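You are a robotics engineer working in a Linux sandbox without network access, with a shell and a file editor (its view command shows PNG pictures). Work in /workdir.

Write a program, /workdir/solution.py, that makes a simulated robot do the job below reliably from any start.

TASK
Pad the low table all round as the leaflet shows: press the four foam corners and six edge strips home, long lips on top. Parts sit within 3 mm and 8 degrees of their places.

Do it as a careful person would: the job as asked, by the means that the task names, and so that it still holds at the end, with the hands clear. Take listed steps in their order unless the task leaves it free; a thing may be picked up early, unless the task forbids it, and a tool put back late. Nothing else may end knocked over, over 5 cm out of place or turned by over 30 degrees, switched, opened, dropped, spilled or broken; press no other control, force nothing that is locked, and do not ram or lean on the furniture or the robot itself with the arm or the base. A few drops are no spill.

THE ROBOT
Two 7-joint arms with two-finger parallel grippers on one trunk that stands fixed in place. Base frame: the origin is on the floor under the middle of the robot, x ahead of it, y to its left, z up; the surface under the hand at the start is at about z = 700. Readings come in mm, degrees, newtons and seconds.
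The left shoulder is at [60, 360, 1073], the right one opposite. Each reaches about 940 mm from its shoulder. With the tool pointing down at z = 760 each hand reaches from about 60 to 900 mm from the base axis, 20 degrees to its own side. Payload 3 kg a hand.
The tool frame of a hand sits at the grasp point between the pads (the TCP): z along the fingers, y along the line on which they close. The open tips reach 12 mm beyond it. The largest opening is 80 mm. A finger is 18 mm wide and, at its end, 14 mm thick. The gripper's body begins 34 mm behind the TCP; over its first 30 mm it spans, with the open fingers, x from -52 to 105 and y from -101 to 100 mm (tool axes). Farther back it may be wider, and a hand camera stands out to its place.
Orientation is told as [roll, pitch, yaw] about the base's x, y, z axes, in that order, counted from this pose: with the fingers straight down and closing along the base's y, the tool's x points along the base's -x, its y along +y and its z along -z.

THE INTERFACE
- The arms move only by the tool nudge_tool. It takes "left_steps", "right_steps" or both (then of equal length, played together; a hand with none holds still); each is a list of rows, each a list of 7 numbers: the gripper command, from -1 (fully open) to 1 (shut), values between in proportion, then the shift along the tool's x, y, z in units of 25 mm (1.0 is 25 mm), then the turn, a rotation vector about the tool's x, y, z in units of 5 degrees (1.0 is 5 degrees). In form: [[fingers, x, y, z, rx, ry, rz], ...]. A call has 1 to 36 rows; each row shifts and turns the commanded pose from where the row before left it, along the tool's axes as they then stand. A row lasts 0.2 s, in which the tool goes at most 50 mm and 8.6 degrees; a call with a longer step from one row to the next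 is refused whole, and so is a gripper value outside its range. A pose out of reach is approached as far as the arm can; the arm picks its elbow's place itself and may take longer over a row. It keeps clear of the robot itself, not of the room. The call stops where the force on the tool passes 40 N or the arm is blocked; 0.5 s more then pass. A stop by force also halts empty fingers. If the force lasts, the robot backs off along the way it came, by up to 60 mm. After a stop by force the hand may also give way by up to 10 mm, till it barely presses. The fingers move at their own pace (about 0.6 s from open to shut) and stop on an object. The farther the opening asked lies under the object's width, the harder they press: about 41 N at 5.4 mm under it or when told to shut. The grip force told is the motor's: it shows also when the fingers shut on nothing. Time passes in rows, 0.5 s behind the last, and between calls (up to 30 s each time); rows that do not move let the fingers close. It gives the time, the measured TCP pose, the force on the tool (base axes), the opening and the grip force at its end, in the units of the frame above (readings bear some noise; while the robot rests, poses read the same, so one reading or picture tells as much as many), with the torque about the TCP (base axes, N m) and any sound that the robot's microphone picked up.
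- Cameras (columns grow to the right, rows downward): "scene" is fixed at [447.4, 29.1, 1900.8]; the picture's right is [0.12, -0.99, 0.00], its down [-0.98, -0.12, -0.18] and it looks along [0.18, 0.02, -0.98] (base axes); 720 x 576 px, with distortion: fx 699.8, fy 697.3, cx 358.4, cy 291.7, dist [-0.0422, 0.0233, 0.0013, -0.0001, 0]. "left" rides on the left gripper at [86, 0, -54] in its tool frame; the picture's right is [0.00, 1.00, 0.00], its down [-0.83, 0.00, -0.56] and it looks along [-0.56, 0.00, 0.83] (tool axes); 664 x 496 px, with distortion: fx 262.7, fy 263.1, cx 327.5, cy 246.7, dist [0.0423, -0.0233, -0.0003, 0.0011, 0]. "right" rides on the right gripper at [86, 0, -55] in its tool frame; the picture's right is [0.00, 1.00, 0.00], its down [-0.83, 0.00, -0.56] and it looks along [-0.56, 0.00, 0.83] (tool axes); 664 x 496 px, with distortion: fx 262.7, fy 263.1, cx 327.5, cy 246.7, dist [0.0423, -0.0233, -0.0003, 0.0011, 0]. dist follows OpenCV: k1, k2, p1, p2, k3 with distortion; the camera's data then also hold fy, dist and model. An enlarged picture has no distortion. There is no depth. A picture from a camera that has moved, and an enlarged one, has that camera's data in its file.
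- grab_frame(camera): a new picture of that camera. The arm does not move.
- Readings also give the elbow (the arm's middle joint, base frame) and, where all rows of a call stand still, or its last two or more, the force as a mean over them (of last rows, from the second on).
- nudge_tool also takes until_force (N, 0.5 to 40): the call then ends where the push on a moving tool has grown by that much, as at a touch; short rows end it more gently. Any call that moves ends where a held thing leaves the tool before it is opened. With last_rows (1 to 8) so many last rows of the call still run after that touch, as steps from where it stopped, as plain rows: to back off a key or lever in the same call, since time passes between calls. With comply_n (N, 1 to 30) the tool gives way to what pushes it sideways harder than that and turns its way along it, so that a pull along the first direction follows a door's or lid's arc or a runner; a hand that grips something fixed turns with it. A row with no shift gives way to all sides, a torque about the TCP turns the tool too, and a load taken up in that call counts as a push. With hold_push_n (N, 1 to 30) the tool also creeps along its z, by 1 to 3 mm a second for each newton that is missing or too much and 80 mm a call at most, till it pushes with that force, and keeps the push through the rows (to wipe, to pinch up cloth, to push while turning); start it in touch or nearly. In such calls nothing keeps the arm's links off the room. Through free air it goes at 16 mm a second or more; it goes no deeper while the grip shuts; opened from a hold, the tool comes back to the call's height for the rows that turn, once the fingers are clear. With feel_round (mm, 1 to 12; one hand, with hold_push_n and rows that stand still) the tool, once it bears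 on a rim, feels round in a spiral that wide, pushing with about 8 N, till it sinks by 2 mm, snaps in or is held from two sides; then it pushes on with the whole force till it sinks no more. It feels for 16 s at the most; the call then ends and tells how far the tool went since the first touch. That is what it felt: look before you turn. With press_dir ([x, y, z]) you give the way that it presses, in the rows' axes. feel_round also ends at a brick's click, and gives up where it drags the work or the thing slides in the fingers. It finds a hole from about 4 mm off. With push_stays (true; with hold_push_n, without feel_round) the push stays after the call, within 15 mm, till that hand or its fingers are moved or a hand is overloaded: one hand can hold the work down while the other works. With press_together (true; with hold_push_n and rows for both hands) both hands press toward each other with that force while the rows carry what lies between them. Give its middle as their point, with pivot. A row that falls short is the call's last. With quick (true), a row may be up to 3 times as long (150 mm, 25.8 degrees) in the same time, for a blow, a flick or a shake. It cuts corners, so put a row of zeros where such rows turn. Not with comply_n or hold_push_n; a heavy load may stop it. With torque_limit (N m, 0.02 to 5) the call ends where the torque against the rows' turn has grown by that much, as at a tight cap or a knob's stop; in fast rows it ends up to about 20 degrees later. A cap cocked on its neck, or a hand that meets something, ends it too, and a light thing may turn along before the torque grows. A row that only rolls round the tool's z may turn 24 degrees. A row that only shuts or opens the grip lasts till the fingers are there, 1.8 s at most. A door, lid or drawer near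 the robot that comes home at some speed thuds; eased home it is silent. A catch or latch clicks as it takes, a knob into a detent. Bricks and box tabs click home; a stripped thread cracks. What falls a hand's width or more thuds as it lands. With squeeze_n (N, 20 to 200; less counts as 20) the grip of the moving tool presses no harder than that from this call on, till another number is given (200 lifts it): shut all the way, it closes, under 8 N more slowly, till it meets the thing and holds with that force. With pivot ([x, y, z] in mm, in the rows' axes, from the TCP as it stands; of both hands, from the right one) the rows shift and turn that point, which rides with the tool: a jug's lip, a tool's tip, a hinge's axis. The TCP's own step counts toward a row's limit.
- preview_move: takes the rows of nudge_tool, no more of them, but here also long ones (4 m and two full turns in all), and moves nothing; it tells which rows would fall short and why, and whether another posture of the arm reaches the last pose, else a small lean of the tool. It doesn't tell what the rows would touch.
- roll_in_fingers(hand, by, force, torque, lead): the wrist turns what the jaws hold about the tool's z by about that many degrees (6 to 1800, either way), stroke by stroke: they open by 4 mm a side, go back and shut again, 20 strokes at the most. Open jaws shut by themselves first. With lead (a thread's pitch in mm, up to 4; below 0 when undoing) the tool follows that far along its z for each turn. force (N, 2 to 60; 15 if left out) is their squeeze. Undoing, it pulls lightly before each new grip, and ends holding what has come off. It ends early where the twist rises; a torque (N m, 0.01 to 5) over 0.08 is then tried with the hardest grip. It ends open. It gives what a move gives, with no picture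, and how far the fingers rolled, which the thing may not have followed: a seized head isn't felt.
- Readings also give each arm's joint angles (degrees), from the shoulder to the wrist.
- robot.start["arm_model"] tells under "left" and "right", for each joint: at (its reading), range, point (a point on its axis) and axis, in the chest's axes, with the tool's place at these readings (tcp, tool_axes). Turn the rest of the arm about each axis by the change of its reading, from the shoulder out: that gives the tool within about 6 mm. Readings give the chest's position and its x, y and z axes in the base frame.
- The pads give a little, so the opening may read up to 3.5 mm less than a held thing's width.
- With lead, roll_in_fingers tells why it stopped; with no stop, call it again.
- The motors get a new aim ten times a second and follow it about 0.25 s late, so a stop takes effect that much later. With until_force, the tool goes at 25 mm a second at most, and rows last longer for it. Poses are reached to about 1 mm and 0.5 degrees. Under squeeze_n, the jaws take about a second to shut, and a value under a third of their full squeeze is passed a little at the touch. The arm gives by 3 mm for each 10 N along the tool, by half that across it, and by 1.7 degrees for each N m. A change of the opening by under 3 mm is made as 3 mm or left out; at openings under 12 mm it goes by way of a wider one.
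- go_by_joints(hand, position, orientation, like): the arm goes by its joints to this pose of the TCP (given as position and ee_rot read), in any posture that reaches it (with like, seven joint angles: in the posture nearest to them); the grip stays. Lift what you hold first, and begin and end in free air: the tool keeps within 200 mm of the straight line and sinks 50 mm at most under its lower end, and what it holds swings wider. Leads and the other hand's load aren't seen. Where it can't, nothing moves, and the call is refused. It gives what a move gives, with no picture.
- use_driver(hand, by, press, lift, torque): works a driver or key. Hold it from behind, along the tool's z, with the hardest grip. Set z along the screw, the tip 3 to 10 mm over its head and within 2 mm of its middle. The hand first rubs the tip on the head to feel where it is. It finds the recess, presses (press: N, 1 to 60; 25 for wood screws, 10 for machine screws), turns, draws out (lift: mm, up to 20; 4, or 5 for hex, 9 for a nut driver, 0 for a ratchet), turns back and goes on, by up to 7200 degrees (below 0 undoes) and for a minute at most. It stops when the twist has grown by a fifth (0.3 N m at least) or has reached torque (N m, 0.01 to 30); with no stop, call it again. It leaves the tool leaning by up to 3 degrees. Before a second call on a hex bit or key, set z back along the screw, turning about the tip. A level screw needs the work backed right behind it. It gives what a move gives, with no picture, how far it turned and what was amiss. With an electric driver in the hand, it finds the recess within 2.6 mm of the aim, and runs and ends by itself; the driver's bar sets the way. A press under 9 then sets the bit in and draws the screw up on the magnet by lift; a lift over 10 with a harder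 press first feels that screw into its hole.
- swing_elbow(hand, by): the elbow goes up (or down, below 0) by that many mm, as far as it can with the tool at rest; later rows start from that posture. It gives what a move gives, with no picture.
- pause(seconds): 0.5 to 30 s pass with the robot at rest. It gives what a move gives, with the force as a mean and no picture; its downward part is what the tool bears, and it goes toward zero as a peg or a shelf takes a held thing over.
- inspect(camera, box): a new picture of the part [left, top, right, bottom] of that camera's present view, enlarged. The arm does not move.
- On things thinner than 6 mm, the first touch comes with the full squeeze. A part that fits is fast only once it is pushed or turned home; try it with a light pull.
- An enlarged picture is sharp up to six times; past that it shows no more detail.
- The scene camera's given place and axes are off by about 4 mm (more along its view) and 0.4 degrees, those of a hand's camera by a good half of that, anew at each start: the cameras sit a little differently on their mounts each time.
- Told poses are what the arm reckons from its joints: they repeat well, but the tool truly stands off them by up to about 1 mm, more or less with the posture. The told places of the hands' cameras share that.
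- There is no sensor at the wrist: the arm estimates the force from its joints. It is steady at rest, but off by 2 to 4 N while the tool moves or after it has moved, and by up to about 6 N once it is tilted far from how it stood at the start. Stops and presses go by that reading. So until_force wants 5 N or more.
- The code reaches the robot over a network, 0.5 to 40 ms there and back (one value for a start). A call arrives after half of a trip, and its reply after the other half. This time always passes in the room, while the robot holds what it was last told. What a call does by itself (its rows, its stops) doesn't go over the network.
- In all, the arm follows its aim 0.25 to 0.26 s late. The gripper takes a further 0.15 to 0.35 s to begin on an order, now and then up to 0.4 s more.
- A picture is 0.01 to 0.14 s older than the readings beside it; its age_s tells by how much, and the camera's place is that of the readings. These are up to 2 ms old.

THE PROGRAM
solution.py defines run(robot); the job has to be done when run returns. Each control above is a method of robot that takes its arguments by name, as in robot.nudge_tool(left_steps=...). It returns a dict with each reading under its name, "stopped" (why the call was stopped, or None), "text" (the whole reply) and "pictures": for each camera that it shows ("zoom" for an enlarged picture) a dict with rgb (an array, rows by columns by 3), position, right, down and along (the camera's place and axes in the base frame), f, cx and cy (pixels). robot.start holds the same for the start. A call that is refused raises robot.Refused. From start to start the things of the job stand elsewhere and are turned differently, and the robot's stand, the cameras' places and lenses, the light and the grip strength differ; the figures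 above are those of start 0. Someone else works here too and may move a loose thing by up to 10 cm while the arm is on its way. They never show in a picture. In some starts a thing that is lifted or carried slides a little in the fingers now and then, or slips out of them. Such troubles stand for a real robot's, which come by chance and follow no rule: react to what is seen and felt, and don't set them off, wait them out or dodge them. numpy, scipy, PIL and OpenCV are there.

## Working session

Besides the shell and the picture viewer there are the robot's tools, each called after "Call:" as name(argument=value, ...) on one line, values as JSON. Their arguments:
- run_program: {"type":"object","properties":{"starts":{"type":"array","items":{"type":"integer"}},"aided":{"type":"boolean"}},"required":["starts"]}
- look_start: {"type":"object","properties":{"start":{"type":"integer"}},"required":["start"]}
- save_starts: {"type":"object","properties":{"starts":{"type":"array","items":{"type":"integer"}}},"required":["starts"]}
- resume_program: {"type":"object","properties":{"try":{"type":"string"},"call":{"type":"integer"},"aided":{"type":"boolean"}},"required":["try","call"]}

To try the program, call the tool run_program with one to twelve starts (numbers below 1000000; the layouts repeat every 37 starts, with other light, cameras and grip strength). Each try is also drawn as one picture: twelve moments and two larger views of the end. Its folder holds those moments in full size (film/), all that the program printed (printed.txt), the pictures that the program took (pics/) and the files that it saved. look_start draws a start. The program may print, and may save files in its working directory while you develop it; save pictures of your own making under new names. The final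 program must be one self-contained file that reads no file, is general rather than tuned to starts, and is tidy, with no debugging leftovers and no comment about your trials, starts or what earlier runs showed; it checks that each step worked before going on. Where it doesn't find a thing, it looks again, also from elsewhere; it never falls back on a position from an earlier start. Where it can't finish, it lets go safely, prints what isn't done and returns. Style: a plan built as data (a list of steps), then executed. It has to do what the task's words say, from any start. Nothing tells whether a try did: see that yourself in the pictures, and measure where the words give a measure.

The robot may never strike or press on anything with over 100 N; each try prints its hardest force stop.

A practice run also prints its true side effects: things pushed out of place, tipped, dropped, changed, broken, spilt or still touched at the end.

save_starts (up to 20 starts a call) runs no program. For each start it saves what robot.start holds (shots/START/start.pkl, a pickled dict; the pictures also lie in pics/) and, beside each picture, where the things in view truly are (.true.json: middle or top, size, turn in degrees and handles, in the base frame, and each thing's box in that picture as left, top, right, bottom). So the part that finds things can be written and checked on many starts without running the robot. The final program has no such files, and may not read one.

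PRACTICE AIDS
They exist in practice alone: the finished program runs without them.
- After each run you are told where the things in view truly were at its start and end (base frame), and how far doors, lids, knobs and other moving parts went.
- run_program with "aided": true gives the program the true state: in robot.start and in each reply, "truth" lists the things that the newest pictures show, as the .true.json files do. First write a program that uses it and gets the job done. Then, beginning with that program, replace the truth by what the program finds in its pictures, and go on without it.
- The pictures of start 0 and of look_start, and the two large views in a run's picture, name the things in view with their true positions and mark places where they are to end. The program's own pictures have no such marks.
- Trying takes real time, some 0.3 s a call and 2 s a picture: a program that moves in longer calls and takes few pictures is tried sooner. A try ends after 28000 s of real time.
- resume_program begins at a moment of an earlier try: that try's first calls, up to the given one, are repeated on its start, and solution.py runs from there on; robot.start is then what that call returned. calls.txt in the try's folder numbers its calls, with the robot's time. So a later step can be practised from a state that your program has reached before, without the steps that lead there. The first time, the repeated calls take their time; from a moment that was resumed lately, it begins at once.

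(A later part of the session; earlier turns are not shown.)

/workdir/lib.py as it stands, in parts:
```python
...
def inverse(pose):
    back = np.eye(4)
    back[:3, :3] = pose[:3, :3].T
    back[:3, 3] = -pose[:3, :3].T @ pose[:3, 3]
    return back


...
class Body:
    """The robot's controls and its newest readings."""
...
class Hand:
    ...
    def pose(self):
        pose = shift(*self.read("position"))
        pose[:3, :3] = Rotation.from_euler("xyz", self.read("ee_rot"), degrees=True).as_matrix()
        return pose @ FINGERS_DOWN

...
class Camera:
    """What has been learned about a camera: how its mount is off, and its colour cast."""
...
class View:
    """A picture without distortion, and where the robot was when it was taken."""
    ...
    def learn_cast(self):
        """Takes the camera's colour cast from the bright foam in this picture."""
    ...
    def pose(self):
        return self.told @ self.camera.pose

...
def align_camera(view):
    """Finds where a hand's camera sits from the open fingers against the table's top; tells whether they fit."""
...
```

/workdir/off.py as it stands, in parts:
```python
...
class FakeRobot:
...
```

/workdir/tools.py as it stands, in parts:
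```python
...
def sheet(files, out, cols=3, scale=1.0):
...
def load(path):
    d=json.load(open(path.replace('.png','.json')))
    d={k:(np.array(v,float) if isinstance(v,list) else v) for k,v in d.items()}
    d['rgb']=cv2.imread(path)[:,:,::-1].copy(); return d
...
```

View /workdir/runs/054_start321/film.png

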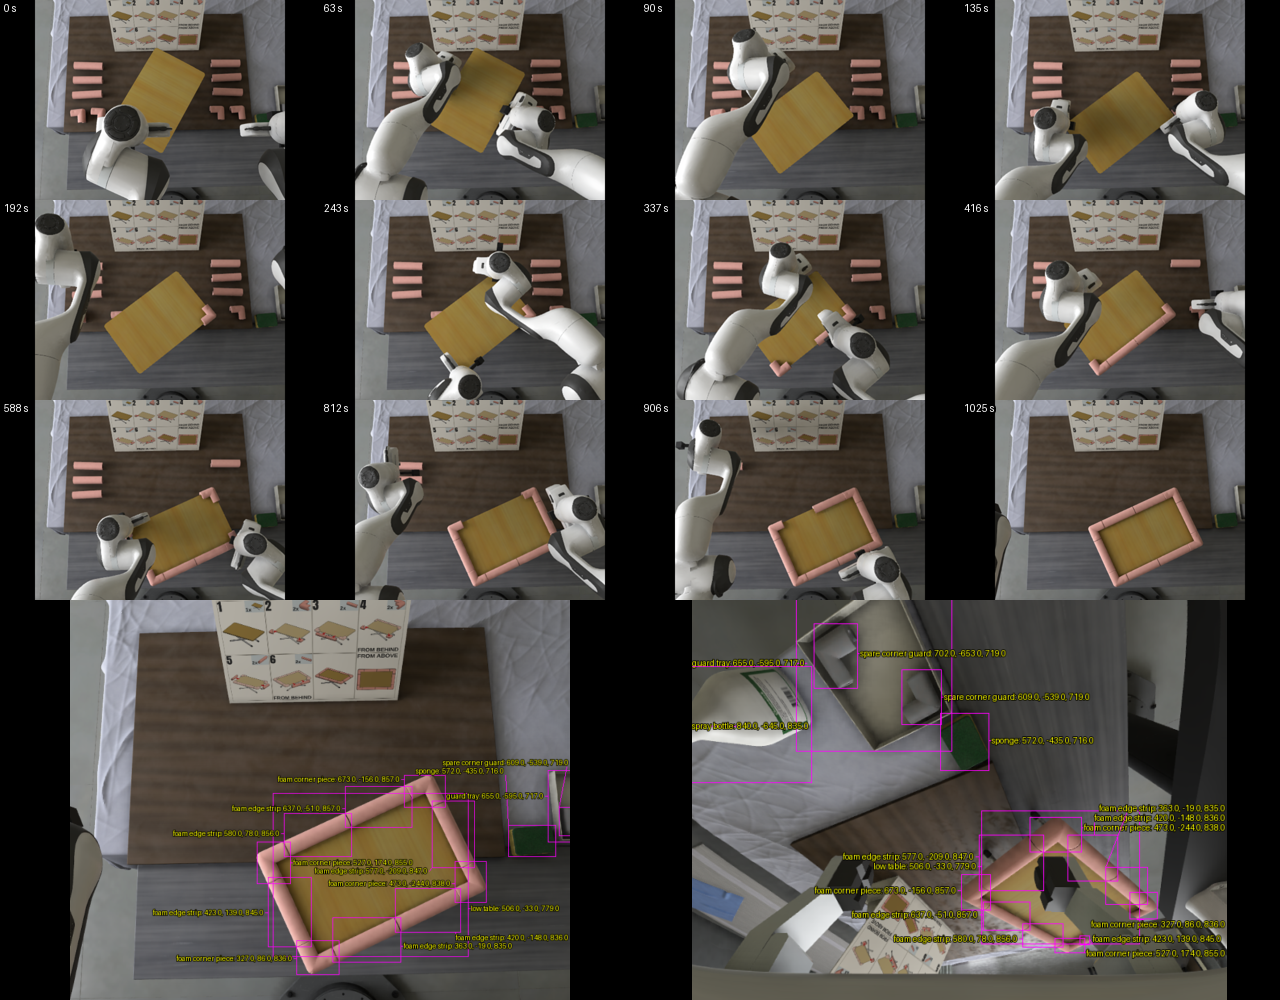

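```bash
cd /workdir && cat > fin.py <<'E'
"""usage: fin.py < text with 'start N: ...' and 'truly, at the start/end' lines"""
import re, sys, numpy as np
def items(l): return [(n.strip(), np.array(eval(p)), float(y)) for n, p, y in re.findall(r'([a-z ]+) middle (\[[^]]*\]), turned (-?[\d.]+)', l)]
for l in sys.stdin:
    if l.startswith('start'): name = l.split(':')[0]
    if 'at the start (' in l: t0 = items(l)[0]
    if 'at the end (' in l:
        it = items(l); t = it[0]; a = np.radians(t[2]); R = np.array([[np.cos(a), np.sin(a)], [-np.sin(a), np.cos(a)]])
        C = [(p, y) for n, p, y in it if 'foam corner' in n]; S = [(p, y) for n, p, y in it if 'foam edge' in n]
        mid = np.mean([p for p, _ in C + S], 0)
        P = np.array([p - mid for p, _ in C + S]); n = np.linalg.svd(P)[2][2]; n *= np.sign(n[2])
        x = np.array([np.cos(a), np.sin(a), 0]); x -= n * (x @ n); x /= np.linalg.norm(x); y = np.cross(n, x)
        L = P @ np.array([x, y, n]).T
        ang = np.arctan2((np.sign(L[:4, 0]) * L[:4, 1]).sum(), np.abs(L[:4, 0]).sum()); c, s = np.cos(ang), np.sin(ang)
        L[:, :2] = L[:, :2] @ np.array([[c, -s], [s, c]])
        A = np.abs(L); want = np.array([(180, 110, 0)] * 4 + [(190, 0, 0) if q[0] > 150 else (70, 120, 0) for q in A[4:]])
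        dy = [(yy - t[2] - 45 + 45) % 90 - 45 for _, yy in C] + [(yy - t[2] + 45) % 90 - 45 for _, yy in S]
        print(name, len(C), len(S), 'corner', A[:4].mean(0).round(1), 'max off', np.linalg.norm(A - want, axis=1).max().round(1), 'max turn', np.abs(dy).max(),
              'table moved', np.linalg.norm((t[1] - t0[1])[:2]).round(0), 'turned', (t[2] - t0[2] + 180) % 360 - 180)
E
cat runs/054_start300/printed.txt | cut -c1-200; ls runs | tail -3; grep -n "def best_bearing" -A42 src/h_choices.py; grep -n "def out_of_place" -A8 src/*.py;  grep -n "def best_work_place" -A36 src/h_choices.py
```

```text
press on the other corner of the second long side: the corner is not where it was
054_start327
054_start330
054_start333
221:def best_bearing(hands, table, goal, filled, things):
222-    """How hard it is to carry the table to the goal, and the hands' poses for lifting it."""
223-    best = np.inf, None
224-    for quarter in range(4):
225-        if (table @ turn("z", 90 * quarter))[1, 0] > 0.4:
226-            poses = list(bearing_poses(table, filled, quarter))
227-            ends = [[pose, goal @ inverse(table) @ pose] for pose in poses]
228-            cost = sum(ease(hand, both, things)[1].max() for hand, both in zip(hands, ends))
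229-            best = min(best, (cost, poses), key=lambda each: each[0])
230-    return best
231-
232-
233-def moved(pose, by, yaw):
234-    return shift(*(pose[:3, 3] + by)) @ turn("z", yaw) @ shift(*-pose[:3, 3]) @ pose
235-
236-
237-def out_of_place(pose, home):
238-    return np.linalg.norm((pose - home)[:2, 3]) > 42 or abs(wrap(heading(pose[:, 0]) - heading(home[:, 0]))) > 26
239-
240-
241-def rate_all_picks(hands, guard, things):
242-    """rate_pick for both hands; where no grip fits but a hold does, every grip is to be had at a price."""
243-    costs = {(hand, guard): rate_pick(hand, guard, things) for hand in hands}
244-    if np.isinf(list(costs.values())).all():
245-        price = RELAY + min(rate_pick(hand, guard, things, HOLDS[guard.kind]).min() for hand in hands)
246-        costs = {pair: np.full(len(cost), price) for pair, cost in costs.items()}
247-    return costs
248-
249-
250-def on_top(table, pose):
251-    x, y, z = apply(inverse(table.pose), pose[:3, 3])
252-    return abs(x) < TOP_SIZE[0] / 2 and abs(y) < TOP_SIZE[1] / 2 and z > 0
253-
254-
255-def room_for_table(things, guards):
256-    """Whether the table, the first of these things, stands on the bench and clear of the leaflet and the guards."""
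257-    table, legs, *_, leaflet = things
258-    feet = apply(table.pose, legs.solid.points)
259-    return (feet[:, 0].min() > NEAREST_FOOT and np.abs(feet[:, 1] - leaflet.pose[1, 3]).max() < WORK_WIDTH / 2
260-            and room_for(spread_over(table.pose, table.solid.points), [leaflet])[0] > 60
261-            and all(room_for(spread_over(guard.pose, guard.solid.points), things[:-1])[0] > 25
262-                    for guard in guards if guard.pose[2, 3] < table.pose[2, 3]))
263-
src/h_choices.py:237:def out_of_place(pose, home):
src/h_choices.py-238-    return np.linalg.norm((pose - home)[:2, 3]) > 42 or abs(wrap(heading(pose[:, 0]) - heading(home[:, 0]))) > 26
src/h_choices.py-239-
src/h_choices.py-240-
src/h_choices.py-241-def rate_all_picks(hands, guard, things):
src/h_choices.py-242-    """rate_pick for both hands; where no grip fits but a hold does, every grip is to be had at a price."""
src/h_choices.py-243-    costs = {(hand, guard): rate_pick(hand, guard, things) for hand in hands}
src/h_choices.py-244-    if np.isinf(list(costs.values())).all():
src/h_choices.py-245-        price = RELAY + min(rate_pick(hand, guard, things, HOLDS[guard.kind]).min() for hand in hands)
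265:def best_work_place(hands, seats, filled, guards, table, fixtures, asides):
266-    """The pose nearest to the table's own in which these seats and the guards are within easy reach.
267-
268-    It counts most that a guard for the first seat can be lifted at all, and next that it can be brought there.
269-    """
270-    def bother(move):
271-        length, yaw = np.hypot(*move[:2]), move[2]
272-        return 0.3 * any(move) + 0.4 * (length > 45) + (length / 250) ** 2 + (yaw / 70) ** 2
273-
274-    moves = itertools.product((0, -35, -65, -95, -125, -155, 45), {0, *asides}, (0, 12, -12, 23, -23))
275-    best = np.inf, table.pose
276-    for move in sorted(moves, key=bother):
277-        if bother(move) >= best[0]:
278-            break
279-        there = Thing("table", moved(table.pose, (*move[:2], 0), move[2]))
280-        things = table_with(there, seats[-1].earlier) + fixtures
281-        total = bother(move)
282-        if any(move):
283-            if not room_for_table(things, guards):
284-                continue
285-            total += best_bearing(hands, table.pose, there.pose, filled, fixtures)[0] / 4
286-        far = max(seats, key=lambda seat: (seat.kind == "strip", seat.at(there)[0, 3]))
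287-        reach = min(rate_seat(hand, far, there, fixtures, blocked=False).min() for hand in hands)
288-        if total + min(reach - 0.9, 20) >= best[0]:
289-            continue
290-        placed = [Thing(guard.kind, there.pose @ inverse(table.pose) @ guard.pose) if on_top(table, guard.pose) else guard
291-                  for guard in guards]
292-        picks = {pair: cost for guard in placed if guard.kind == seats[0].kind
293-                 for pair, cost in rate_all_picks(hands, guard, things).items()}
294-        total += 100 * all(np.isinf(cost).all() for cost in picks.values())
295-        if total >= best[0]:
296-            continue
297-        picks |= {pair: cost for guard in placed if guard.kind != seats[0].kind
298-                  for pair, cost in rate_all_picks(hands, guard, things).items()}
299-        costs = [cost for cost, *_ in share_out(hands, seats, placed, there, fixtures, lambda _, *pair: picks[pair])]
300-        total += np.linalg.norm(np.clip(np.subtract(costs, 1.0), 0, 20)) + 30 * (costs[0] >= OUT_OF_QUESTION)
301-        best = min(best, (total, there.pose), key=lambda each: each[0])
```

View /workdir/runs/054_start306/film.png

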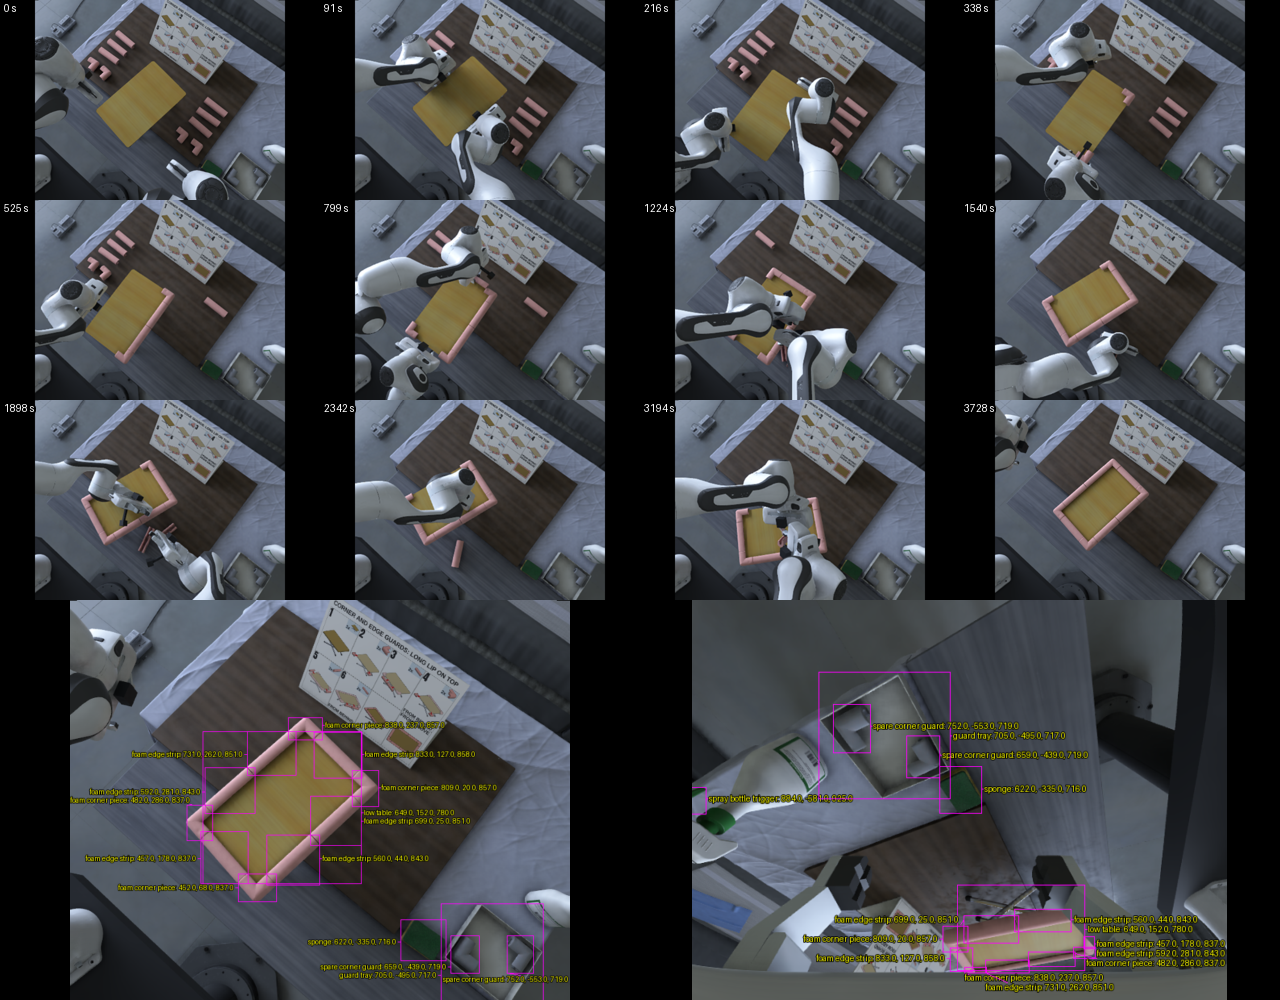

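```bash
cd /workdir && cat > fin.py <<'E'
"""usage: fin.py FILE; a line: start, table's yaw, then x y z yaw of 4 corners and 6 strips"""
import sys, numpy as np
for l in open(sys.argv[1]):
    v = np.array(l.split(), float); name, yaw, G = int(v[0]), v[1], v[2:].reshape(10, 4); a = np.radians(yaw)
    P = G[:, :3] - G[:, :3].mean(0); n = np.linalg.svd(P)[2][2]; n *= np.sign(n[2])
    x = np.array([np.cos(a), np.sin(a), 0]); x -= n * (x @ n); x /= np.linalg.norm(x); L = P @ np.array([x, np.cross(n, x), n]).T
    ang = np.arctan2((np.sign(L[:4, 0]) * L[:4, 1]).sum(), np.abs(L[:4, 0]).sum()); c, s = np.cos(ang), np.sin(ang)
    L[:, :2] = L[:, :2] @ np.array([[c, -s], [s, c]]); A = np.abs(L)
    want = np.array([(180, 110, 0)] * 4 + [(190, 0, 0) if q[0] > 150 else (70, 120, 0) for q in A[4:]])
    dy = np.r_[(G[:4, 3] - yaw) % 90 - 45, (G[4:, 3] - yaw + 45) % 90 - 45]
    print(name, 'corners at', A[:4].mean(0).round(1), 'max off', np.linalg.norm(A - want, axis=1).max().round(1), 'mm, max turn', np.abs(dy).max())
E
cat > e054.txt <<'E'
300 -166 349 87 837 -121 750 -41 857 59 400 -126 837 -31 698 172 857 149 734 67 858 104 646 -77 851 14 590 156 851 -166 509 -110 843 14 453 123 843 -166 365 -21 837 -76
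303 -18 467 108 837 -153 399 -100 837 -63 741 -212 857 27 809 -4 857 117 424 7 837 -108 634 -187 851 -18 708 40 851 162 500 -144 843 -18 574 83 843 162 784 -111 858 72
306 -8 838 237 857 127 809 20 857 37 452 68 837 -53 482 286 837 -143 833 127 858 82 699 25 851 -8 592 281 843 172 560 44 843 -8 457 178 837 -98 731 262 851 172
309 -166 346 108 837 -121 400 -104 837 -31 749 -16 857 59 695 197 857 149 732 93 858 104 645 -52 851 14 587 179 851 -166 509 -87 843 14 450 145 843 -166 364 0 837 -76
312 7 730 180 857 142 758 -38 857 52 401 -84 837 -38 373 134 837 -128 753 72 858 97 650 -61 851 7 620 175 851 -173 511 -79 843 7 480 157 843 -173 377 24 837 -83
315 -178 370 122 837 -133 738 -84 857 47 378 -98 837 -43 729 135 857 137 743 26 858 92 628 -98 851 2 619 141 851 -178 488 -103 843 2 479 135 843 -178 364 12 837 -88
318 19 679 214 857 154 750 6 857 64 409 -110 837 -26 339 98 837 -116 724 113 858 109 649 -38 851 19 573 188 851 -161 516 -84 843 19 439 143 843 -161 365 -9 837 -71
321 114 527 174 855 159 473 -244 838 -21 673 -156 857 69 327 86 836 -111 423 139 845 -156 420 -148 836 -66 637 -51 857 114 363 -19 835 -66 580 78 856 114 577 -209 847 24
324 85 681 242 858 129 430 -96 837 -51 647 -117 861 40 464 262 835 -140 681 132 860 85 574 262 846 175 667 -8 861 85 538 -116 849 -5 431 14 835 -95 444 154 834 -95
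327 -169 811 291 855 146 458 220 855 -124 501 5 855 -34 855 76 855 56 564 251 855 -169 611 17 855 11 842 185 855 101 470 110 855 -79 702 279 855 -169 749 45 855 11
330 -3 497 157 855 -138 484 -62 855 -48 843 -83 855 42 856 136 855 132 860 26 855 87 733 -87 855 -3 747 152 855 177 592 -78 855 -3 607 160 855 177 480 48 855 -93
333 22 705 239 857 157 457 -101 837 -23 789 37 857 68 373 102 837 -112 601 206 851 -158 692 -14 851 22 470 153 843 -158 562 -68 843 22 756 142 858 112 406 -3 837 -68
E
python3 fin.py e054.txt; grep -n "def bearing_poses" -B3 -A24 src/*.py | cut -d- -f3- ; grep -n "def ease" -A16 src/h_choices.py; grep -n "def align_camera" -A40 src/*.py | cut -d- -f3-; grep -n "def backdrop_poses" -A22 src/*.py | cut -d- -f3-; grep -n "grab_frame" runs/054_start312/calls.txt | head -30; ls runs/054_start312/pics | head -40 | tr '\n' ' '
```

```text
300 corners at [1.801e+02 1.096e+02 1.000e-01] max off 1.1 mm, max turn 0.0
303 corners at [1.802e+02 1.094e+02 1.000e-01] max off 1.2 mm, max turn 0.0
306 corners at [1.802e+02 1.097e+02 1.000e-01] max off 0.8 mm, max turn 0.0
309 corners at [1.803e+02 1.096e+02 1.000e-01] max off 1.3 mm, max turn 0.0
312 corners at [1.803e+02 1.099e+02 1.000e-01] max off 1.3 mm, max turn 0.0
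315 corners at [1.802e+02 1.098e+02 1.000e-01] max off 1.1 mm, max turn 0.0
318 corners at [1.801e+02 1.098e+02 1.000e-01] max off 1.3 mm, max turn 0.0
321 corners at [180.4 109.7   0.3] max off 1.2 mm, max turn 0.0
324 corners at [180.1 109.6   0.2] max off 0.9 mm, max turn 1.0
327 corners at [180.3 109.7   0. ] max off 1.1 mm, max turn 0.0
330 corners at [179.8 109.7   0. ] max off 1.3 mm, max turn 0.0
333 corners at [1.800e+02 1.096e+02 1.000e-01] max off 1.5 mm, max turn 1.0
    return [options.get((seat, guards[given[k]]), nothing) if k in given else nothing for k, seat in enumerate(seats)]


src/h_choices.py:201:def bearing_poses(table, filled, quarter):
    """Poses of two hands on opposite sides in which the table's top rests between their slanted fingers."""
    fingers = np.array([(0, -42, 0), (0, 42, 0)])
    for half_turn in (0, 180):
        side = turn("z", 90 * quarter + half_turn) @ shift(TOP_SIZE[quarter % 2] / 2)
        padded = room_for(apply(side, fingers)[:, None], [Thing(seat.kind, seat.pose) for seat in filled]) < 8
        rims = fingers + np.where(padded[:, None], (8.5, 0, -9.6), (-3.5, 0, -TOP_SIZE[2] / 2))
        rim = twist(np.r_[rims.mean(axis=0), np.cross((0, 1, 0), unit(rims[1] - rims[0]))])
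        yield table @ side @ rim @ turn("y", 25) @ turn("z", 180) @ FINGERS_DOWN @ shift(9, 0, 2)


def outward(bearing):
    """The level way from the table towards a hand that bears it."""
    return unit(-bearing[:3, 2] * (1, 1, 0))


def backed_off(bearing, by):
    return shift(*by * outward(bearing)) @ bearing


def best_bearing(hands, table, goal, filled, things):
    """How hard it is to carry the table to the goal, and the hands' poses for lifting it."""
    best = np.inf, None
    for quarter in range(4):
        if (table @ turn("z", 90 * quarter))[1, 0] > 0.4:
15:def ease(hand, poses, things, opening=None):
16-    """Postures for these tool poses, and how awkward or tight each is."""
17-    poses = np.asarray(poses).reshape(-1, 4, 4)
18-    joints, cost = np.zeros((len(poses), 7)), np.full(len(poses), np.inf)
19-    near = np.linalg.norm(apply_each(poses, (0, 0, -207)) - hand.arm.points[0], axis=1) < 830
20-    if near.any():
21-        joints[near], cost[near] = hand.arm.reach(poses[near])
22-    near = np.isfinite(cost)
23-    if near.any():
24-        room = room_for_arm(hand.arm, poses[near], joints[near], things)
25-        if opening is not None:
26-            room = np.minimum(room, 10 + room_for(spread_over(poses[near], finger_shell(opening)), things))
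27-        cost[near] += np.where(room < 5, np.inf, (np.maximum(16 - room, 0) / 10) ** 2)
28-    return joints, cost
29-
30-
31-def backdrop_poses(hand, table):
src/e_sight.py:221:def align_camera(view):
    """Finds where a hand's camera sits from the open fingers against the table's top; tells whether they fit."""
    ends = np.array([[(9.0, side * y, z) for y, z in line] for line in FINGER_OUTLINE for side in (1, -1)])
    points = np.linspace(ends[:, 0], ends[:, 1], 10).reshape(-1, 3)
    inward = np.cross(np.tile(unit(ends[:, 1] - ends[:, 0]), (10, 1)), (1, 0, 0)) * np.sign(points[:, 1:2])
    for reach in (18, 18, 8, 3, 2):
        tool = inverse(view.pose) @ view.tools[view.owner]
        seen = apply(tool, points)
        pixels = view.pixels(seen)
        along = unit(view.pixels(apply(tool, points + 0.1 * np.cross(inward, (1, 0, 0)))) - pixels)
        across = along @ [[0, 1], [-1, 0]]
        across *= np.sign(((view.pixels(apply(tool, points + 0.1 * inward)) - pixels) * across).sum(axis=1))[:, None]
        offset, found = view.find_edges(pixels, across, "yellow", reach)
        slope = pixel_slope(view, seen, across)
        step = least_squares(lambda x: np.r_[(slope @ x + offset)[found], x / 20], np.zeros(3), loss="soft_l1").x
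        view.camera.pose = view.camera.pose @ shift(*step)
    return (found & (np.abs(offset) < 1)).mean() > 0.7
src/h_choices.py:31:def backdrop_poses(hand, table):
    """Tool poses in which the hand's camera sees the open fingers against the table's top, the easiest first."""
    options = list(itertools.product((-60, 0, 60), (-30, 0, 30), range(-90, 91, 15), (28, 12)))
    poses = np.array([shift(*apply(table.pose, (x, y, 0))) @ turn("z", yaw) @ turn("y", pitch) @ FINGERS_DOWN
                      @ shift(68, 0, -43) for x, y, yaw, pitch in options])
    rims = [(0, y, z) for y in (-70, 70) for z in (-22, 14)]
    eyes, rims = np.split(spread_over(inverse(table.pose) @ poses, [(86, 0, -54), *rims]), [1], axis=1)
    behind = eyes + (rims - eyes) * eyes[..., 2:] / (eyes - rims)[..., 2:]
    beyond = np.maximum(np.abs(behind[..., :2]) - TOP_SIZE[:2] / 2, 0).sum(axis=(1, 2))
    cost = ease(hand, poses, [table], 80)[1] + (beyond / 40) ** 2
    cost += [(np.hypot(x, y) / 300) ** 2 + (yaw / 300) ** 2 for x, y, yaw, _ in options]
    return [poses[k] for k in np.argsort(cost) if np.isfinite(cost[k])]


def rate_blocks(hand, blocks, postures, table, things, least_room):
    """For each posture of the other arm, how hard it is for this hand to take up each of the blocks."""
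    poses = [block.at(table, *stop) for stop in ((0, 0), (8, HOVER)) for block in blocks]
    joints, cost = ease(hand, poses, things)
    usable = np.tile(np.isfinite(cost).reshape(2, -1).all(axis=0), 2)
    room = np.zeros((len(postures), len(cost)))
    if usable.any():
        room[:, usable] = room_between(hand.body.other(hand).arm, postures, hand.arm, joints[usable])
    cost = cost + np.where(room < least_room, np.inf, (np.maximum(65 - room, 0) / 28) ** 2)
3:3 4.7 s grab_frame
4:4 4.7 s grab_frame
6:6 8.9 s grab_frame
9:9 17.8 s grab_frame
12:12 27.0 s grab_frame
16:16 36.1 s grab_frame
17:17 36.2 s grab_frame
20:20 40.4 s grab_frame
21:21 40.5 s grab_frame
23:23 43.9 s grab_frame
26:26 52.7 s grab_frame
29:29 62.1 s grab_frame
33:33 71.3 s grab_frame
34:34 71.3 s grab_frame
37:37 73.9 s grab_frame
38:38 74.0 s grab_frame
40:40 77.3 s grab_frame
43:43 86.2 s grab_frame
46:46 95.4 s grab_frame
50:50 104.6 s grab_frame
51:51 104.6 s grab_frame
54:54 107.2 s grab_frame
55:55 107.3 s grab_frame
57:57 110.6 s grab_frame
61:61 121.3 s grab_frame
64:64 129.5 s grab_frame
68:68 160.9 s grab_frame
69:69 161.0 s grab_frame
82:82 190.7 s grab_frame
83:83 190.8 s grab_frame
000_left.json 000_left.png 000_right.json 000_right.png 000_scene.json 000_scene.png 003_left.json 003_left.png 004_right.json 004_right.png 007_left.json 007_left.png 011_left.json 011_left.png 015_left.json 015_left.png 020_left.json 020_left.png 021_right.json 021_right.png 025_left.json 025_left.png 026_right.json 026_right.png 028_left.json 028_left.png 032_left.json 032_left.png 036_left.json 036_left.png 041_left.json 041_left.png 042_right.json 042_right.png 046_left.json 046_left.png 047_right.json 047_right.png 049_left.json 049_left.png 
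```

```bash
cd /workdir && python3 - <<'E'
from PIL import Image
import glob
fs=['007_left','011_left','015_left','028_left','049_left']
fs=[f'runs/054_start312/pics/{f}.png' for f in fs]
al=sorted(glob.glob('runs/054_start312/pics/*left.png')); print([a[-12:-9] for a in al[:22]])
fs.append(al[15])
im=Image.new('RGB',(664*3,496*2))
for k,f in enumerate(fs): im.paste(Image.open(f),(664*(k%3),496*(k//3)))
im.resize((1500,747)).save('o312.png')
E
grep -n "class View" -A75 src/e_sight.py | cut -d- -f2- ; grep -n "FINGER_OUTLINE =" -A3 src/*.py; cat off.py | head -40
```

```text
['000', '003', '007', '011', '015', '020', '025', '028', '032', '036', '041', '046', '049', '053', '057', '062', '067', '070', '076', '085', '102', '124']
18:class View:
    """A picture without distortion, and where the robot was when it was taken."""

    def __init__(self, picture, camera, hands, owner):
        self.camera, self.owner = camera, owner
        self.focal = np.array([picture["f"], picture.get("fy", picture["f"])])
        self.centre = np.array([picture["cx"], picture["cy"]])
        matrix = np.r_[np.c_[np.diag(self.focal), self.centre], [[0, 0, 1]]]
        self.size = np.array(picture["rgb"].shape[1::-1])
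        maps = cv2.initUndistortRectifyMap(matrix, np.array(picture["dist"]), None, matrix, self.size, cv2.CV_32FC1)
        self.rgb = cv2.remap(np.float32(picture["rgb"]), *maps, cv2.INTER_LINEAR, borderMode=cv2.BORDER_REPLICATE)
        self.told = shift(*picture["position"])
        self.told[:3, :3] = Rotation.from_matrix(np.c_[picture["right"], picture["down"], picture["along"]]).as_matrix()
        self.tools = {hand: hand.pose for hand in hands}
        self.openings = {hand: hand.opening for hand in hands}
        self.widths = {hand: hand.opening + 2 + 0.1 * hand.read("gripper_force") for hand in hands}
        self.beads = np.vstack([np.c_[hand.arm.spheres(hand.joints)[0], hand.arm.beads[:, 3]]
                                for hand in hands if hand is not owner])
        self.classify()

    def chroma(self):
        logs = np.log(cv2.GaussianBlur(self.rgb, (0, 0), 0.7) + 4)
        return logs[..., :2] - logs[..., 1:]

    def learn_cast(self):
        """Takes the camera's colour cast from the bright foam in this picture."""
        chroma, bright = self.chroma(), self.rgb[..., 0]
        foam = (chroma[..., 0] - chroma[..., 1] > 0.13) & (chroma[..., 0] > 0.16) & (bright > 70)
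        foam = cv2.erode(np.uint8(foam), np.ones((5, 5))) > 0
        if foam.sum() > 400:
            self.camera.cast = np.median(chroma[foam & (bright > np.median(bright[foam]))], axis=0) - PINK
            self.classify()

    def classify(self):
        """How much each pixel, from 0 to 1, has the foam's and the table's colour."""
        gains = np.float32(np.exp([-self.camera.cast[0], 0, self.camera.cast[1]]))
        red, green, blue = np.moveaxis(cv2.GaussianBlur(self.rgb, (0, 0), 0.8) * gains, 2, 0)
        pink = red - green - 0.8 * np.maximum(green - blue, 0)
        foam = pink[pink > 0.12 * green + 5]
        pink /= 0.8 * np.median(foam) if len(foam) > 200 else 0.2 * green.mean() + 4
        overexposed = self.rgb[..., 0] > 243
        for _ in range(12):
            pink = np.where(overexposed, cv2.dilate(pink, np.ones((5, 5))), pink)
        yellow = np.minimum(green - blue - 0.8 * np.maximum(red - green, 0), 4 * (red - green) + 0.2 * green) / (0.2 * green + 6)
        shaded_yellow = np.minimum(np.log((green + 4) / (blue + 4)) - 0.36, np.log((red + 4) / (green + 4))) / 0.16
        self.colours = {"pink": np.clip(pink, 0, 1), "yellow": np.clip(np.maximum(yellow, shaded_yellow), 0, 1)}

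    @property
    def pose(self):
        return self.told @ self.camera.pose

    def frame_of(self, thing):
        """Where the thing was, in the camera's frame."""
        if thing.carrier in self.tools:
            squash = np.diag([1, min(1, self.widths[thing.carrier] / thing.grip.width), 1, 1])
            return inverse(self.pose) @ self.tools[thing.carrier] @ squash @ thing.pose
        return inverse(self.pose) @ thing.place

    def pixels(self, points):
        """Where points of the camera's frame show."""
        return self.centre + self.focal * points[..., :2] / np.maximum(points[..., 2:], 1)

    def rays(self, pixels):
        return np.c_[(pixels - self.centre) / self.focal, np.ones(len(pixels))]

    def inside(self, pixels, margin=10):
        return ((pixels > margin) & (pixels < self.size - 1 - margin)).all(axis=-1)

    def read(self, image, pixels):
        grid = np.float32(pixels).reshape(len(pixels), -1, 2)
        values = [cv2.remap(image, grid[k:k + 30000], None, cv2.INTER_LINEAR) for k in range(0, len(grid), 30000)]
        return np.concatenate(values).reshape(pixels.shape[:-1] + image.shape[2:])

    def robot_depth(self, rays):
        """How far along each ray the robot itself gets in the way."""
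        centres = apply(inverse(self.pose), self.beads[:, :3])
src/e_sight.py:218:FINGER_OUTLINE = [((44.0, 9.2), (52.5, 9.2)), ((54.5, 7.0), (54.5, -4.5)), ((56.8, -8.4), (66.0, -21.4))]
src/e_sight.py-219-
src/e_sight.py-220-
src/e_sight.py-221-def align_camera(view):
"""offline helpers"""
import json
import glob, pickle
from lib import *
from tools import sheet, load
exec(open('dev.py').read())
class FakeRobot:
    def __init__(s, start): s.start = start
def views_of(run, start=36):
    S = pickle.load(open(f'{run}/shots.pkl', 'rb'))
    files = [f for f in sorted(glob.glob(f'{run}/pics/*.png')) if 'zoom' not in f][3:]
    b = Body(FakeRobot(pickle.load(open(f'shots/{start}/start.pkl', 'rb'))))
    cams = {n: Camera() for n in ('left', 'right', 'scene')}
    for s, f in zip(S, files):
        b.reading = s['reading']; owner = {h.name: h for h in b.hands}.get(s['cam'])
        s['view'] = View(load(f), cams[s['cam']], b.hands, owner); s['hand'] = owner
    return S, b, cams
def overlay(view, things, scale=2, robot=False, box=None):
    im = cv2.resize(np.clip(view.rgb[:, :, ::-1] * 1.3, 0, 255).astype('u1'), None, fx=scale, fy=scale, interpolation=cv2.INTER_CUBIC)
    if robot:
        g = np.mgrid[0:view.size[1], 0:view.size[0]][::-1].reshape(2, -1).T
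        m = np.isfinite(view.robot_depth(view.rays(g))).reshape(view.size[::-1]).astype('u1')
        cv2.drawContours(im, [c * scale for c in cv2.findContours(m, cv2.RETR_LIST, cv2.CHAIN_APPROX_NONE)[0]], -1, (255, 255, 0), 1)
    for t in things:
        if not t.colour: continue
        pts, across = view.outline(t, things)
        if not len(pts): continue
        px = view.pixels(apply(view.frame_of(t), pts)); off, found = view.find_edges(px, across, t.colour, 3)
        for p, o, f in zip(px, off, found):
            cv2.circle(im, tuple(((p + .5) * scale * 16 - 8).astype(int)), 20, (0, 255, 0) if f and abs(o) < 1.2 else (0, 160, 255) if f else (0, 0, 255), -1, cv2.LINE_AA, 4)
    if box: im = im[box[1] * scale:box[3] * scale, box[0] * scale:box[2] * scale]
    return im
def show6(p): 
    t = untwist(p); return np.r_[t[:3], np.degrees(t[3:])]
def layout(s):
    T={}
    for f in glob.glob(f'shots/{s}/pics/*.true.json'):
        for t in json.load(open(f))['things']: T[(t['name'],tuple(t['centre']))]=t
    T=list(T.values()); tt=near(T,'table',[600,0])
    st=np.array([t['centre'] for t in T if 'strip' in t['name']]); x0=st[:,0].min(); yl=st[:,1].max()
```

View /workdir/o312.png

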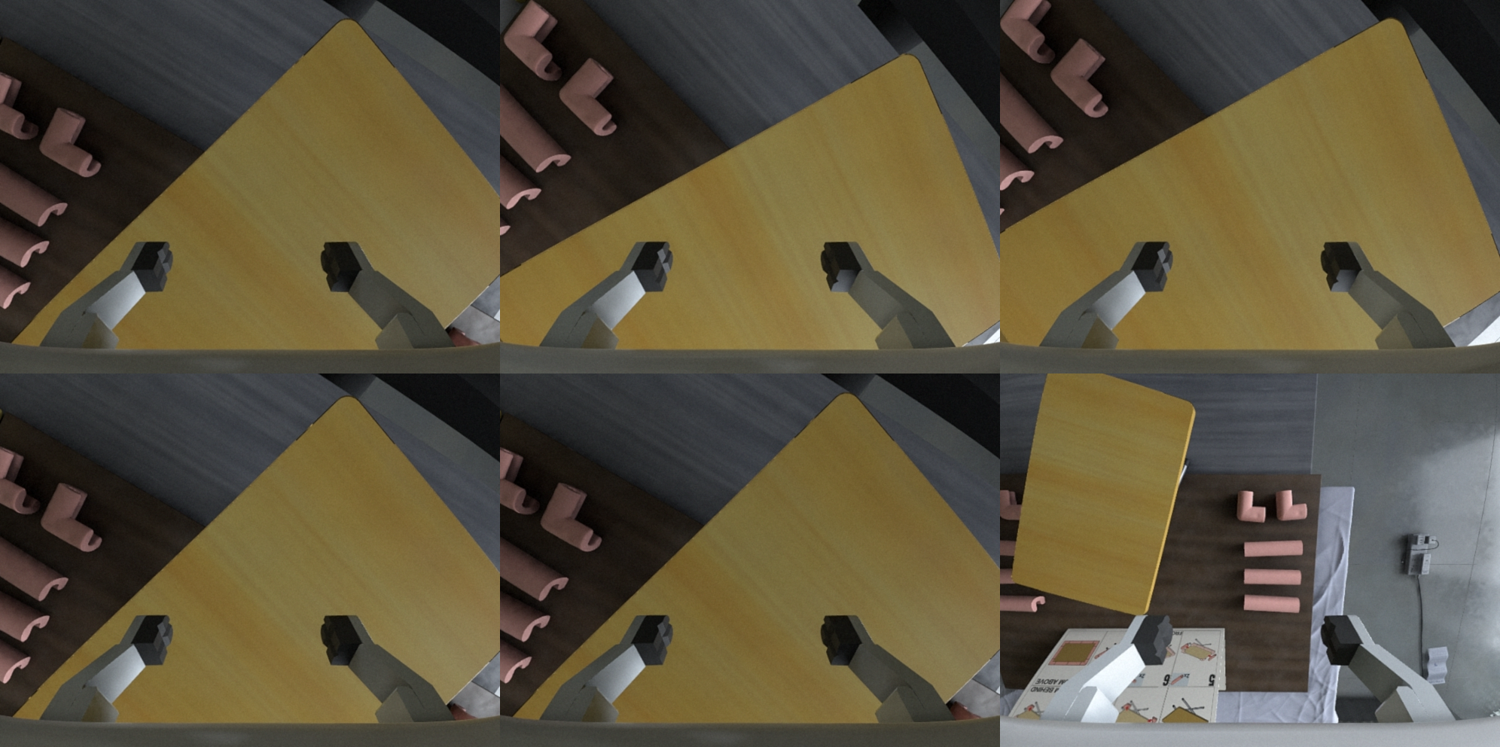

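```bash
cd /workdir && grep -n "def find_edges" -A26 src/e_sight.py | cut -d- -f2-; grep -n "class Camera" -B2 -A8 src/e_sight.py; cat tools.py | head -30; cat runs/054_start312/pics/007_left.json | cut -c1-900; cat > t80.py <<'E'
from off import *
import sys
np.set_printoptions(precision=2, suppress=True, linewidth=200)
import lib
start = pickle.load(open('shots/16/start.pkl','rb')) if glob.glob('shots/16') else pickle.load(open('shots/36/start.pkl','rb'))
b = Body(FakeRobot(start)); hand = b.hands[0]
v0 = View(start['pictures']['left'], Camera(), b.hands, hand); print('mount here', (inverse(hand.pose) @ v0.told)[:3, 3])
p0 = load('runs/054_start312/pics/000_left.png'); print(p0['position'], p0['f'], p0['cx'], p0['cy'], p0['dist'])
E
python3 t80.py; head -12 runs/054_start312/calls.txt | cut -c1-250
```

```text
138:    def find_edges(self, pixels, across, colour, reach):
        """How far across each pixel the colour really ends, and whether it was found to end."""
        steps = np.arange(-reach - 3, reach + 4)
        line = self.read(self.colours[colour], pixels[:, None] + steps[:, None] * across[:, None])
        sums = line[:, :-2] + line[:, 1:-1] + line[:, 2:]
        fall = (sums[:, :-4] - sums[:, 4:]) / 3
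        best = (fall * np.exp(-0.5 * (steps[3:-3] / (1.5 * reach)) ** 2)).argmax(axis=1)
        offset = steps[3:-3][best].astype(float)
        fall, before = fall[np.arange(len(best)), best], sums[np.arange(len(best)), best] / 3
        found = (fall > np.maximum(0.5 * before, 0.25)) & self.inside(pixels + offset[:, None] * across)
        for span in (3.0, 2.0):
            fine = offset[:, None] + np.linspace(-span, span, 13)
            line = self.read(self.rgb, pixels[:, None] + fine[..., None] * across[:, None]) ** 1.6
            change = (np.diff(line, axis=1) ** 2).sum(axis=2) + 1e-6
            offset = (change * (fine[:, 1:] + fine[:, :-1]) / 2).sum(axis=1) / change.sum(axis=1)
        return offset, found


def cast(solid, frame, rays):
    back = np.linalg.inv(frame)
    depth, normals = solid.hit(back[:3, 3], rays @ back[:3, :3].T)
    return depth, normals @ frame[:3, :3].T


def pixel_slope(view, seen, across):
    """How many pixels each point goes across its edge for a millimetre along each of the camera's axes."""
    slope = across * view.focal / seen[:, 2:]
10-
11-@dataclass(eq=False)
12:class Camera:
13-    """What has been learned about a camera: how its mount is off, and its colour cast."""
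14-    pose: np.ndarray = field(default_factory=shift)
15-    cast: np.ndarray = field(default_factory=lambda: np.zeros(2))
16-
17-
18-class View:
19-    """A picture without distortion, and where the robot was when it was taken."""
20-
import cv2, numpy as np
def sheet(files, out, cols=3, scale=1.0):
    ims=[cv2.imread(f) if isinstance(f,str) else f for f in files]
    ims=[cv2.resize(i,None,fx=scale,fy=scale,interpolation=cv2.INTER_AREA if scale<1 else cv2.INTER_CUBIC) for i in ims]
    h=max(i.shape[0] for i in ims); w=max(i.shape[1] for i in ims)
    rows=(len(ims)+cols-1)//cols
    S=np.zeros((rows*h,cols*w,3),np.uint8)
    for k,i in enumerate(ims):
        S[(k//cols)*h:(k//cols)*h+i.shape[0],(k%cols)*w:(k%cols)*w+i.shape[1]]=i
    cv2.imwrite(out,S)
import json
def load(path):
    d=json.load(open(path.replace('.png','.json')))
    d={k:(np.array(v,float) if isinstance(v,list) else v) for k,v in d.items()}
    d['rgb']=cv2.imread(path)[:,:,::-1].copy(); return d
def rays(pic,uv):
    uv=np.atleast_2d(np.array(uv,float))
    K=np.array([[pic['f'],0,pic['cx']],[0,pic.get('fy',pic['f']),pic['cy']],[0,0,1.]])
    xy=cv2.undistortPoints(uv.reshape(-1,1,2),K,np.array(pic.get('dist',np.zeros(5)),float)).reshape(-1,2)
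    return xy[:,:1]*pic['right']+xy[:,1:]*pic['down']+pic['along']
def onplane(pic,uv,p0,n):
    r=rays(pic,uv); t=((np.array(p0)-pic['position'])@n)/(r@n); return pic['position']+r*t[:,None]
{"position": [471.7, 12.4, 1005.4], "right": [-0.4991, 0.8666, 0.0007], "down": [0.8616, 0.4961, 0.1069], "along": [0.0923, 0.054, -0.9943], "f": 262.7, "cx": 327.5, "cy": 246.7, "fy": 263.1, "dist": [0.0423, -0.0233, -0.0003, 0.0011, 0], "model": "radial", "age_s": 0.116}
mount here [ 85.4   -1.05 -54.5 ]
[ 439.3  220.3 1240.8] 262.7 327.5 246.7 [ 0.04 -0.02 -0.    0.    0.  ]
1 2.9 s nudge_tool
2 4.6 s nudge_tool
3 4.7 s grab_frame
4 4.7 s grab_frame
5 8.9 s nudge_tool
6 8.9 s grab_frame
7 13.2 s nudge_tool
8 17.7 s nudge_tool
9 17.8 s grab_frame
10 22.4 s nudge_tool
11 26.9 s nudge_tool
12 27.0 s grab_frame
```

Call:
save_starts(starts=[312,321])

```text
shots/312: start.pkl, pics/000_scene.true.json, pics/000_right.true.json, pics/000_left.true.json
shots/321: start.pkl, pics/000_scene.true.json, pics/000_right.true.json, pics/000_left.true.json
```

```bash
cd /workdir && cat > t80.py <<'E'
from off import *
import sys
np.set_printoptions(precision=2, suppress=True, linewidth=220)
start = pickle.load(open('shots/312/start.pkl','rb'))
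b = Body(FakeRobot(start)); hand = b.hands[0]
v0 = View(start['pictures']['left'], Camera(), b.hands, hand); mount = inverse(hand.pose) @ v0.told; print('mount', mount[:3, 3])
ims = []
for n in ('007', '011', '015', '028', '032', '036', '049', '053', '057', '070'):
    cam = Camera(); View(load('runs/054_start312/pics/003_left.png'), cam, b.hands, hand).learn_cast()
    view = View(load(f'runs/054_start312/pics/{n}_left.png'), cam, b.hands, hand); view.tools[hand] = view.told @ inverse(mount)
    seen_ = []
    fe = view.find_edges
    def spy(px, ac, c, r):
        o, f = fe(px, ac, c, r); seen_.append((px, ac, o, f)); return o, f
    view.find_edges = spy
    ok = align_camera(view); px, ac, o, f = seen_[-1]
    print(n, ok, (f & (abs(o) < 1)).mean().round(2), cam.pose[:3, 3], 'found', f.reshape(10, 6).mean(0), 'offset', np.median(o.reshape(10, 6), 0), cam.cast)
    if n in ('007', '070'):
        for img in (view.rgb[:, :, ::-1] * 1.3, np.dstack([view.colours['yellow'] * 255] * 3)):
            im = cv2.resize(np.clip(img, 0, 255).astype('u1'), None, fx=4, fy=4, interpolation=cv2.INTER_CUBIC)
            for p, oo, ff in zip(px, o, f): cv2.circle(im, tuple(((p + .5) * 4).astype(int)), 2, (0, 255, 0) if ff and abs(oo) < 1 else (0, 0, 255), -1)
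            ims.append(np.hstack([im[1220:1620, 560:1000], im[1220:1620, 1640:2080]]))
sheet(ims, 'o312.png', cols=2, scale=0.9)
E
python3 t80.py
```

```text
mount [ 84.6  -0.2 -54.6]
007 False 0.68 [ 0.52 -0.75 -3.47] found [0.4 1.  0.7 1.  0.1 1. ] offset [-0.22  0.14 -0.09  0.13 -1.17 -0.18] [-0.03 -0.01]
011 False 0.68 [ 0.51 -0.76 -3.43] found [0.5 1.  0.6 1.  0.  1. ] offset [-0.18  0.21 -0.03  0.1  -1.07 -0.18] [-0.03 -0.01]
015 False 0.57 [ 0.43 -0.69 -3.35] found [0.4 0.6 0.3 0.9 0.2 1. ] offset [-0.03  0.28  0.73  0.14 -0.36 -0.16] [-0.03 -0.01]
028 False 0.7 [ 0.5  -0.73 -3.43] found [0.6 1.  0.7 1.  0.2 0.9] offset [-0.16  0.18  0.05  0.09 -1.04 -0.18] [-0.03 -0.01]
032 True 0.72 [ 0.44 -0.7  -3.35] found [0.8 1.  0.3 1.  0.2 1. ] offset [-0.15  0.24  0.25  0.07 -0.78 -0.17] [-0.03 -0.01]
036 False 0.55 [ 0.32 -0.64 -3.07] found [0.3 0.8 0.1 0.8 0.3 1. ] offset [-0.08  0.25  0.3   0.08 -0.72 -0.16] [-0.03 -0.01]
049 False 0.58 [ 0.53 -0.78 -3.46] found [0.3 1.  0.3 1.  0.  0.9] offset [-0.21  0.14 -0.06  0.1  -1.12 -0.17] [-0.03 -0.01]
053 False 0.67 [ 0.44 -0.7  -3.34] found [0.6 1.  0.2 1.  0.2 1. ] offset [-0.14  0.23  0.29  0.11 -0.79 -0.16] [-0.03 -0.01]
057 False 0.55 [ 0.52 -0.74 -3.46] found [0.4 0.7 0.2 1.  0.  1. ] offset [-0.11  0.19 -0.11  0.06 -1.08 -0.16] [-0.03 -0.01]
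070 False 0.62 [ 0.55 -0.78 -3.48] found [0.4 1.  0.4 1.  0.  0.9] offset [-0.21  0.12 -0.16  0.08 -1.21 -0.15] [-0.03 -0.01]
```

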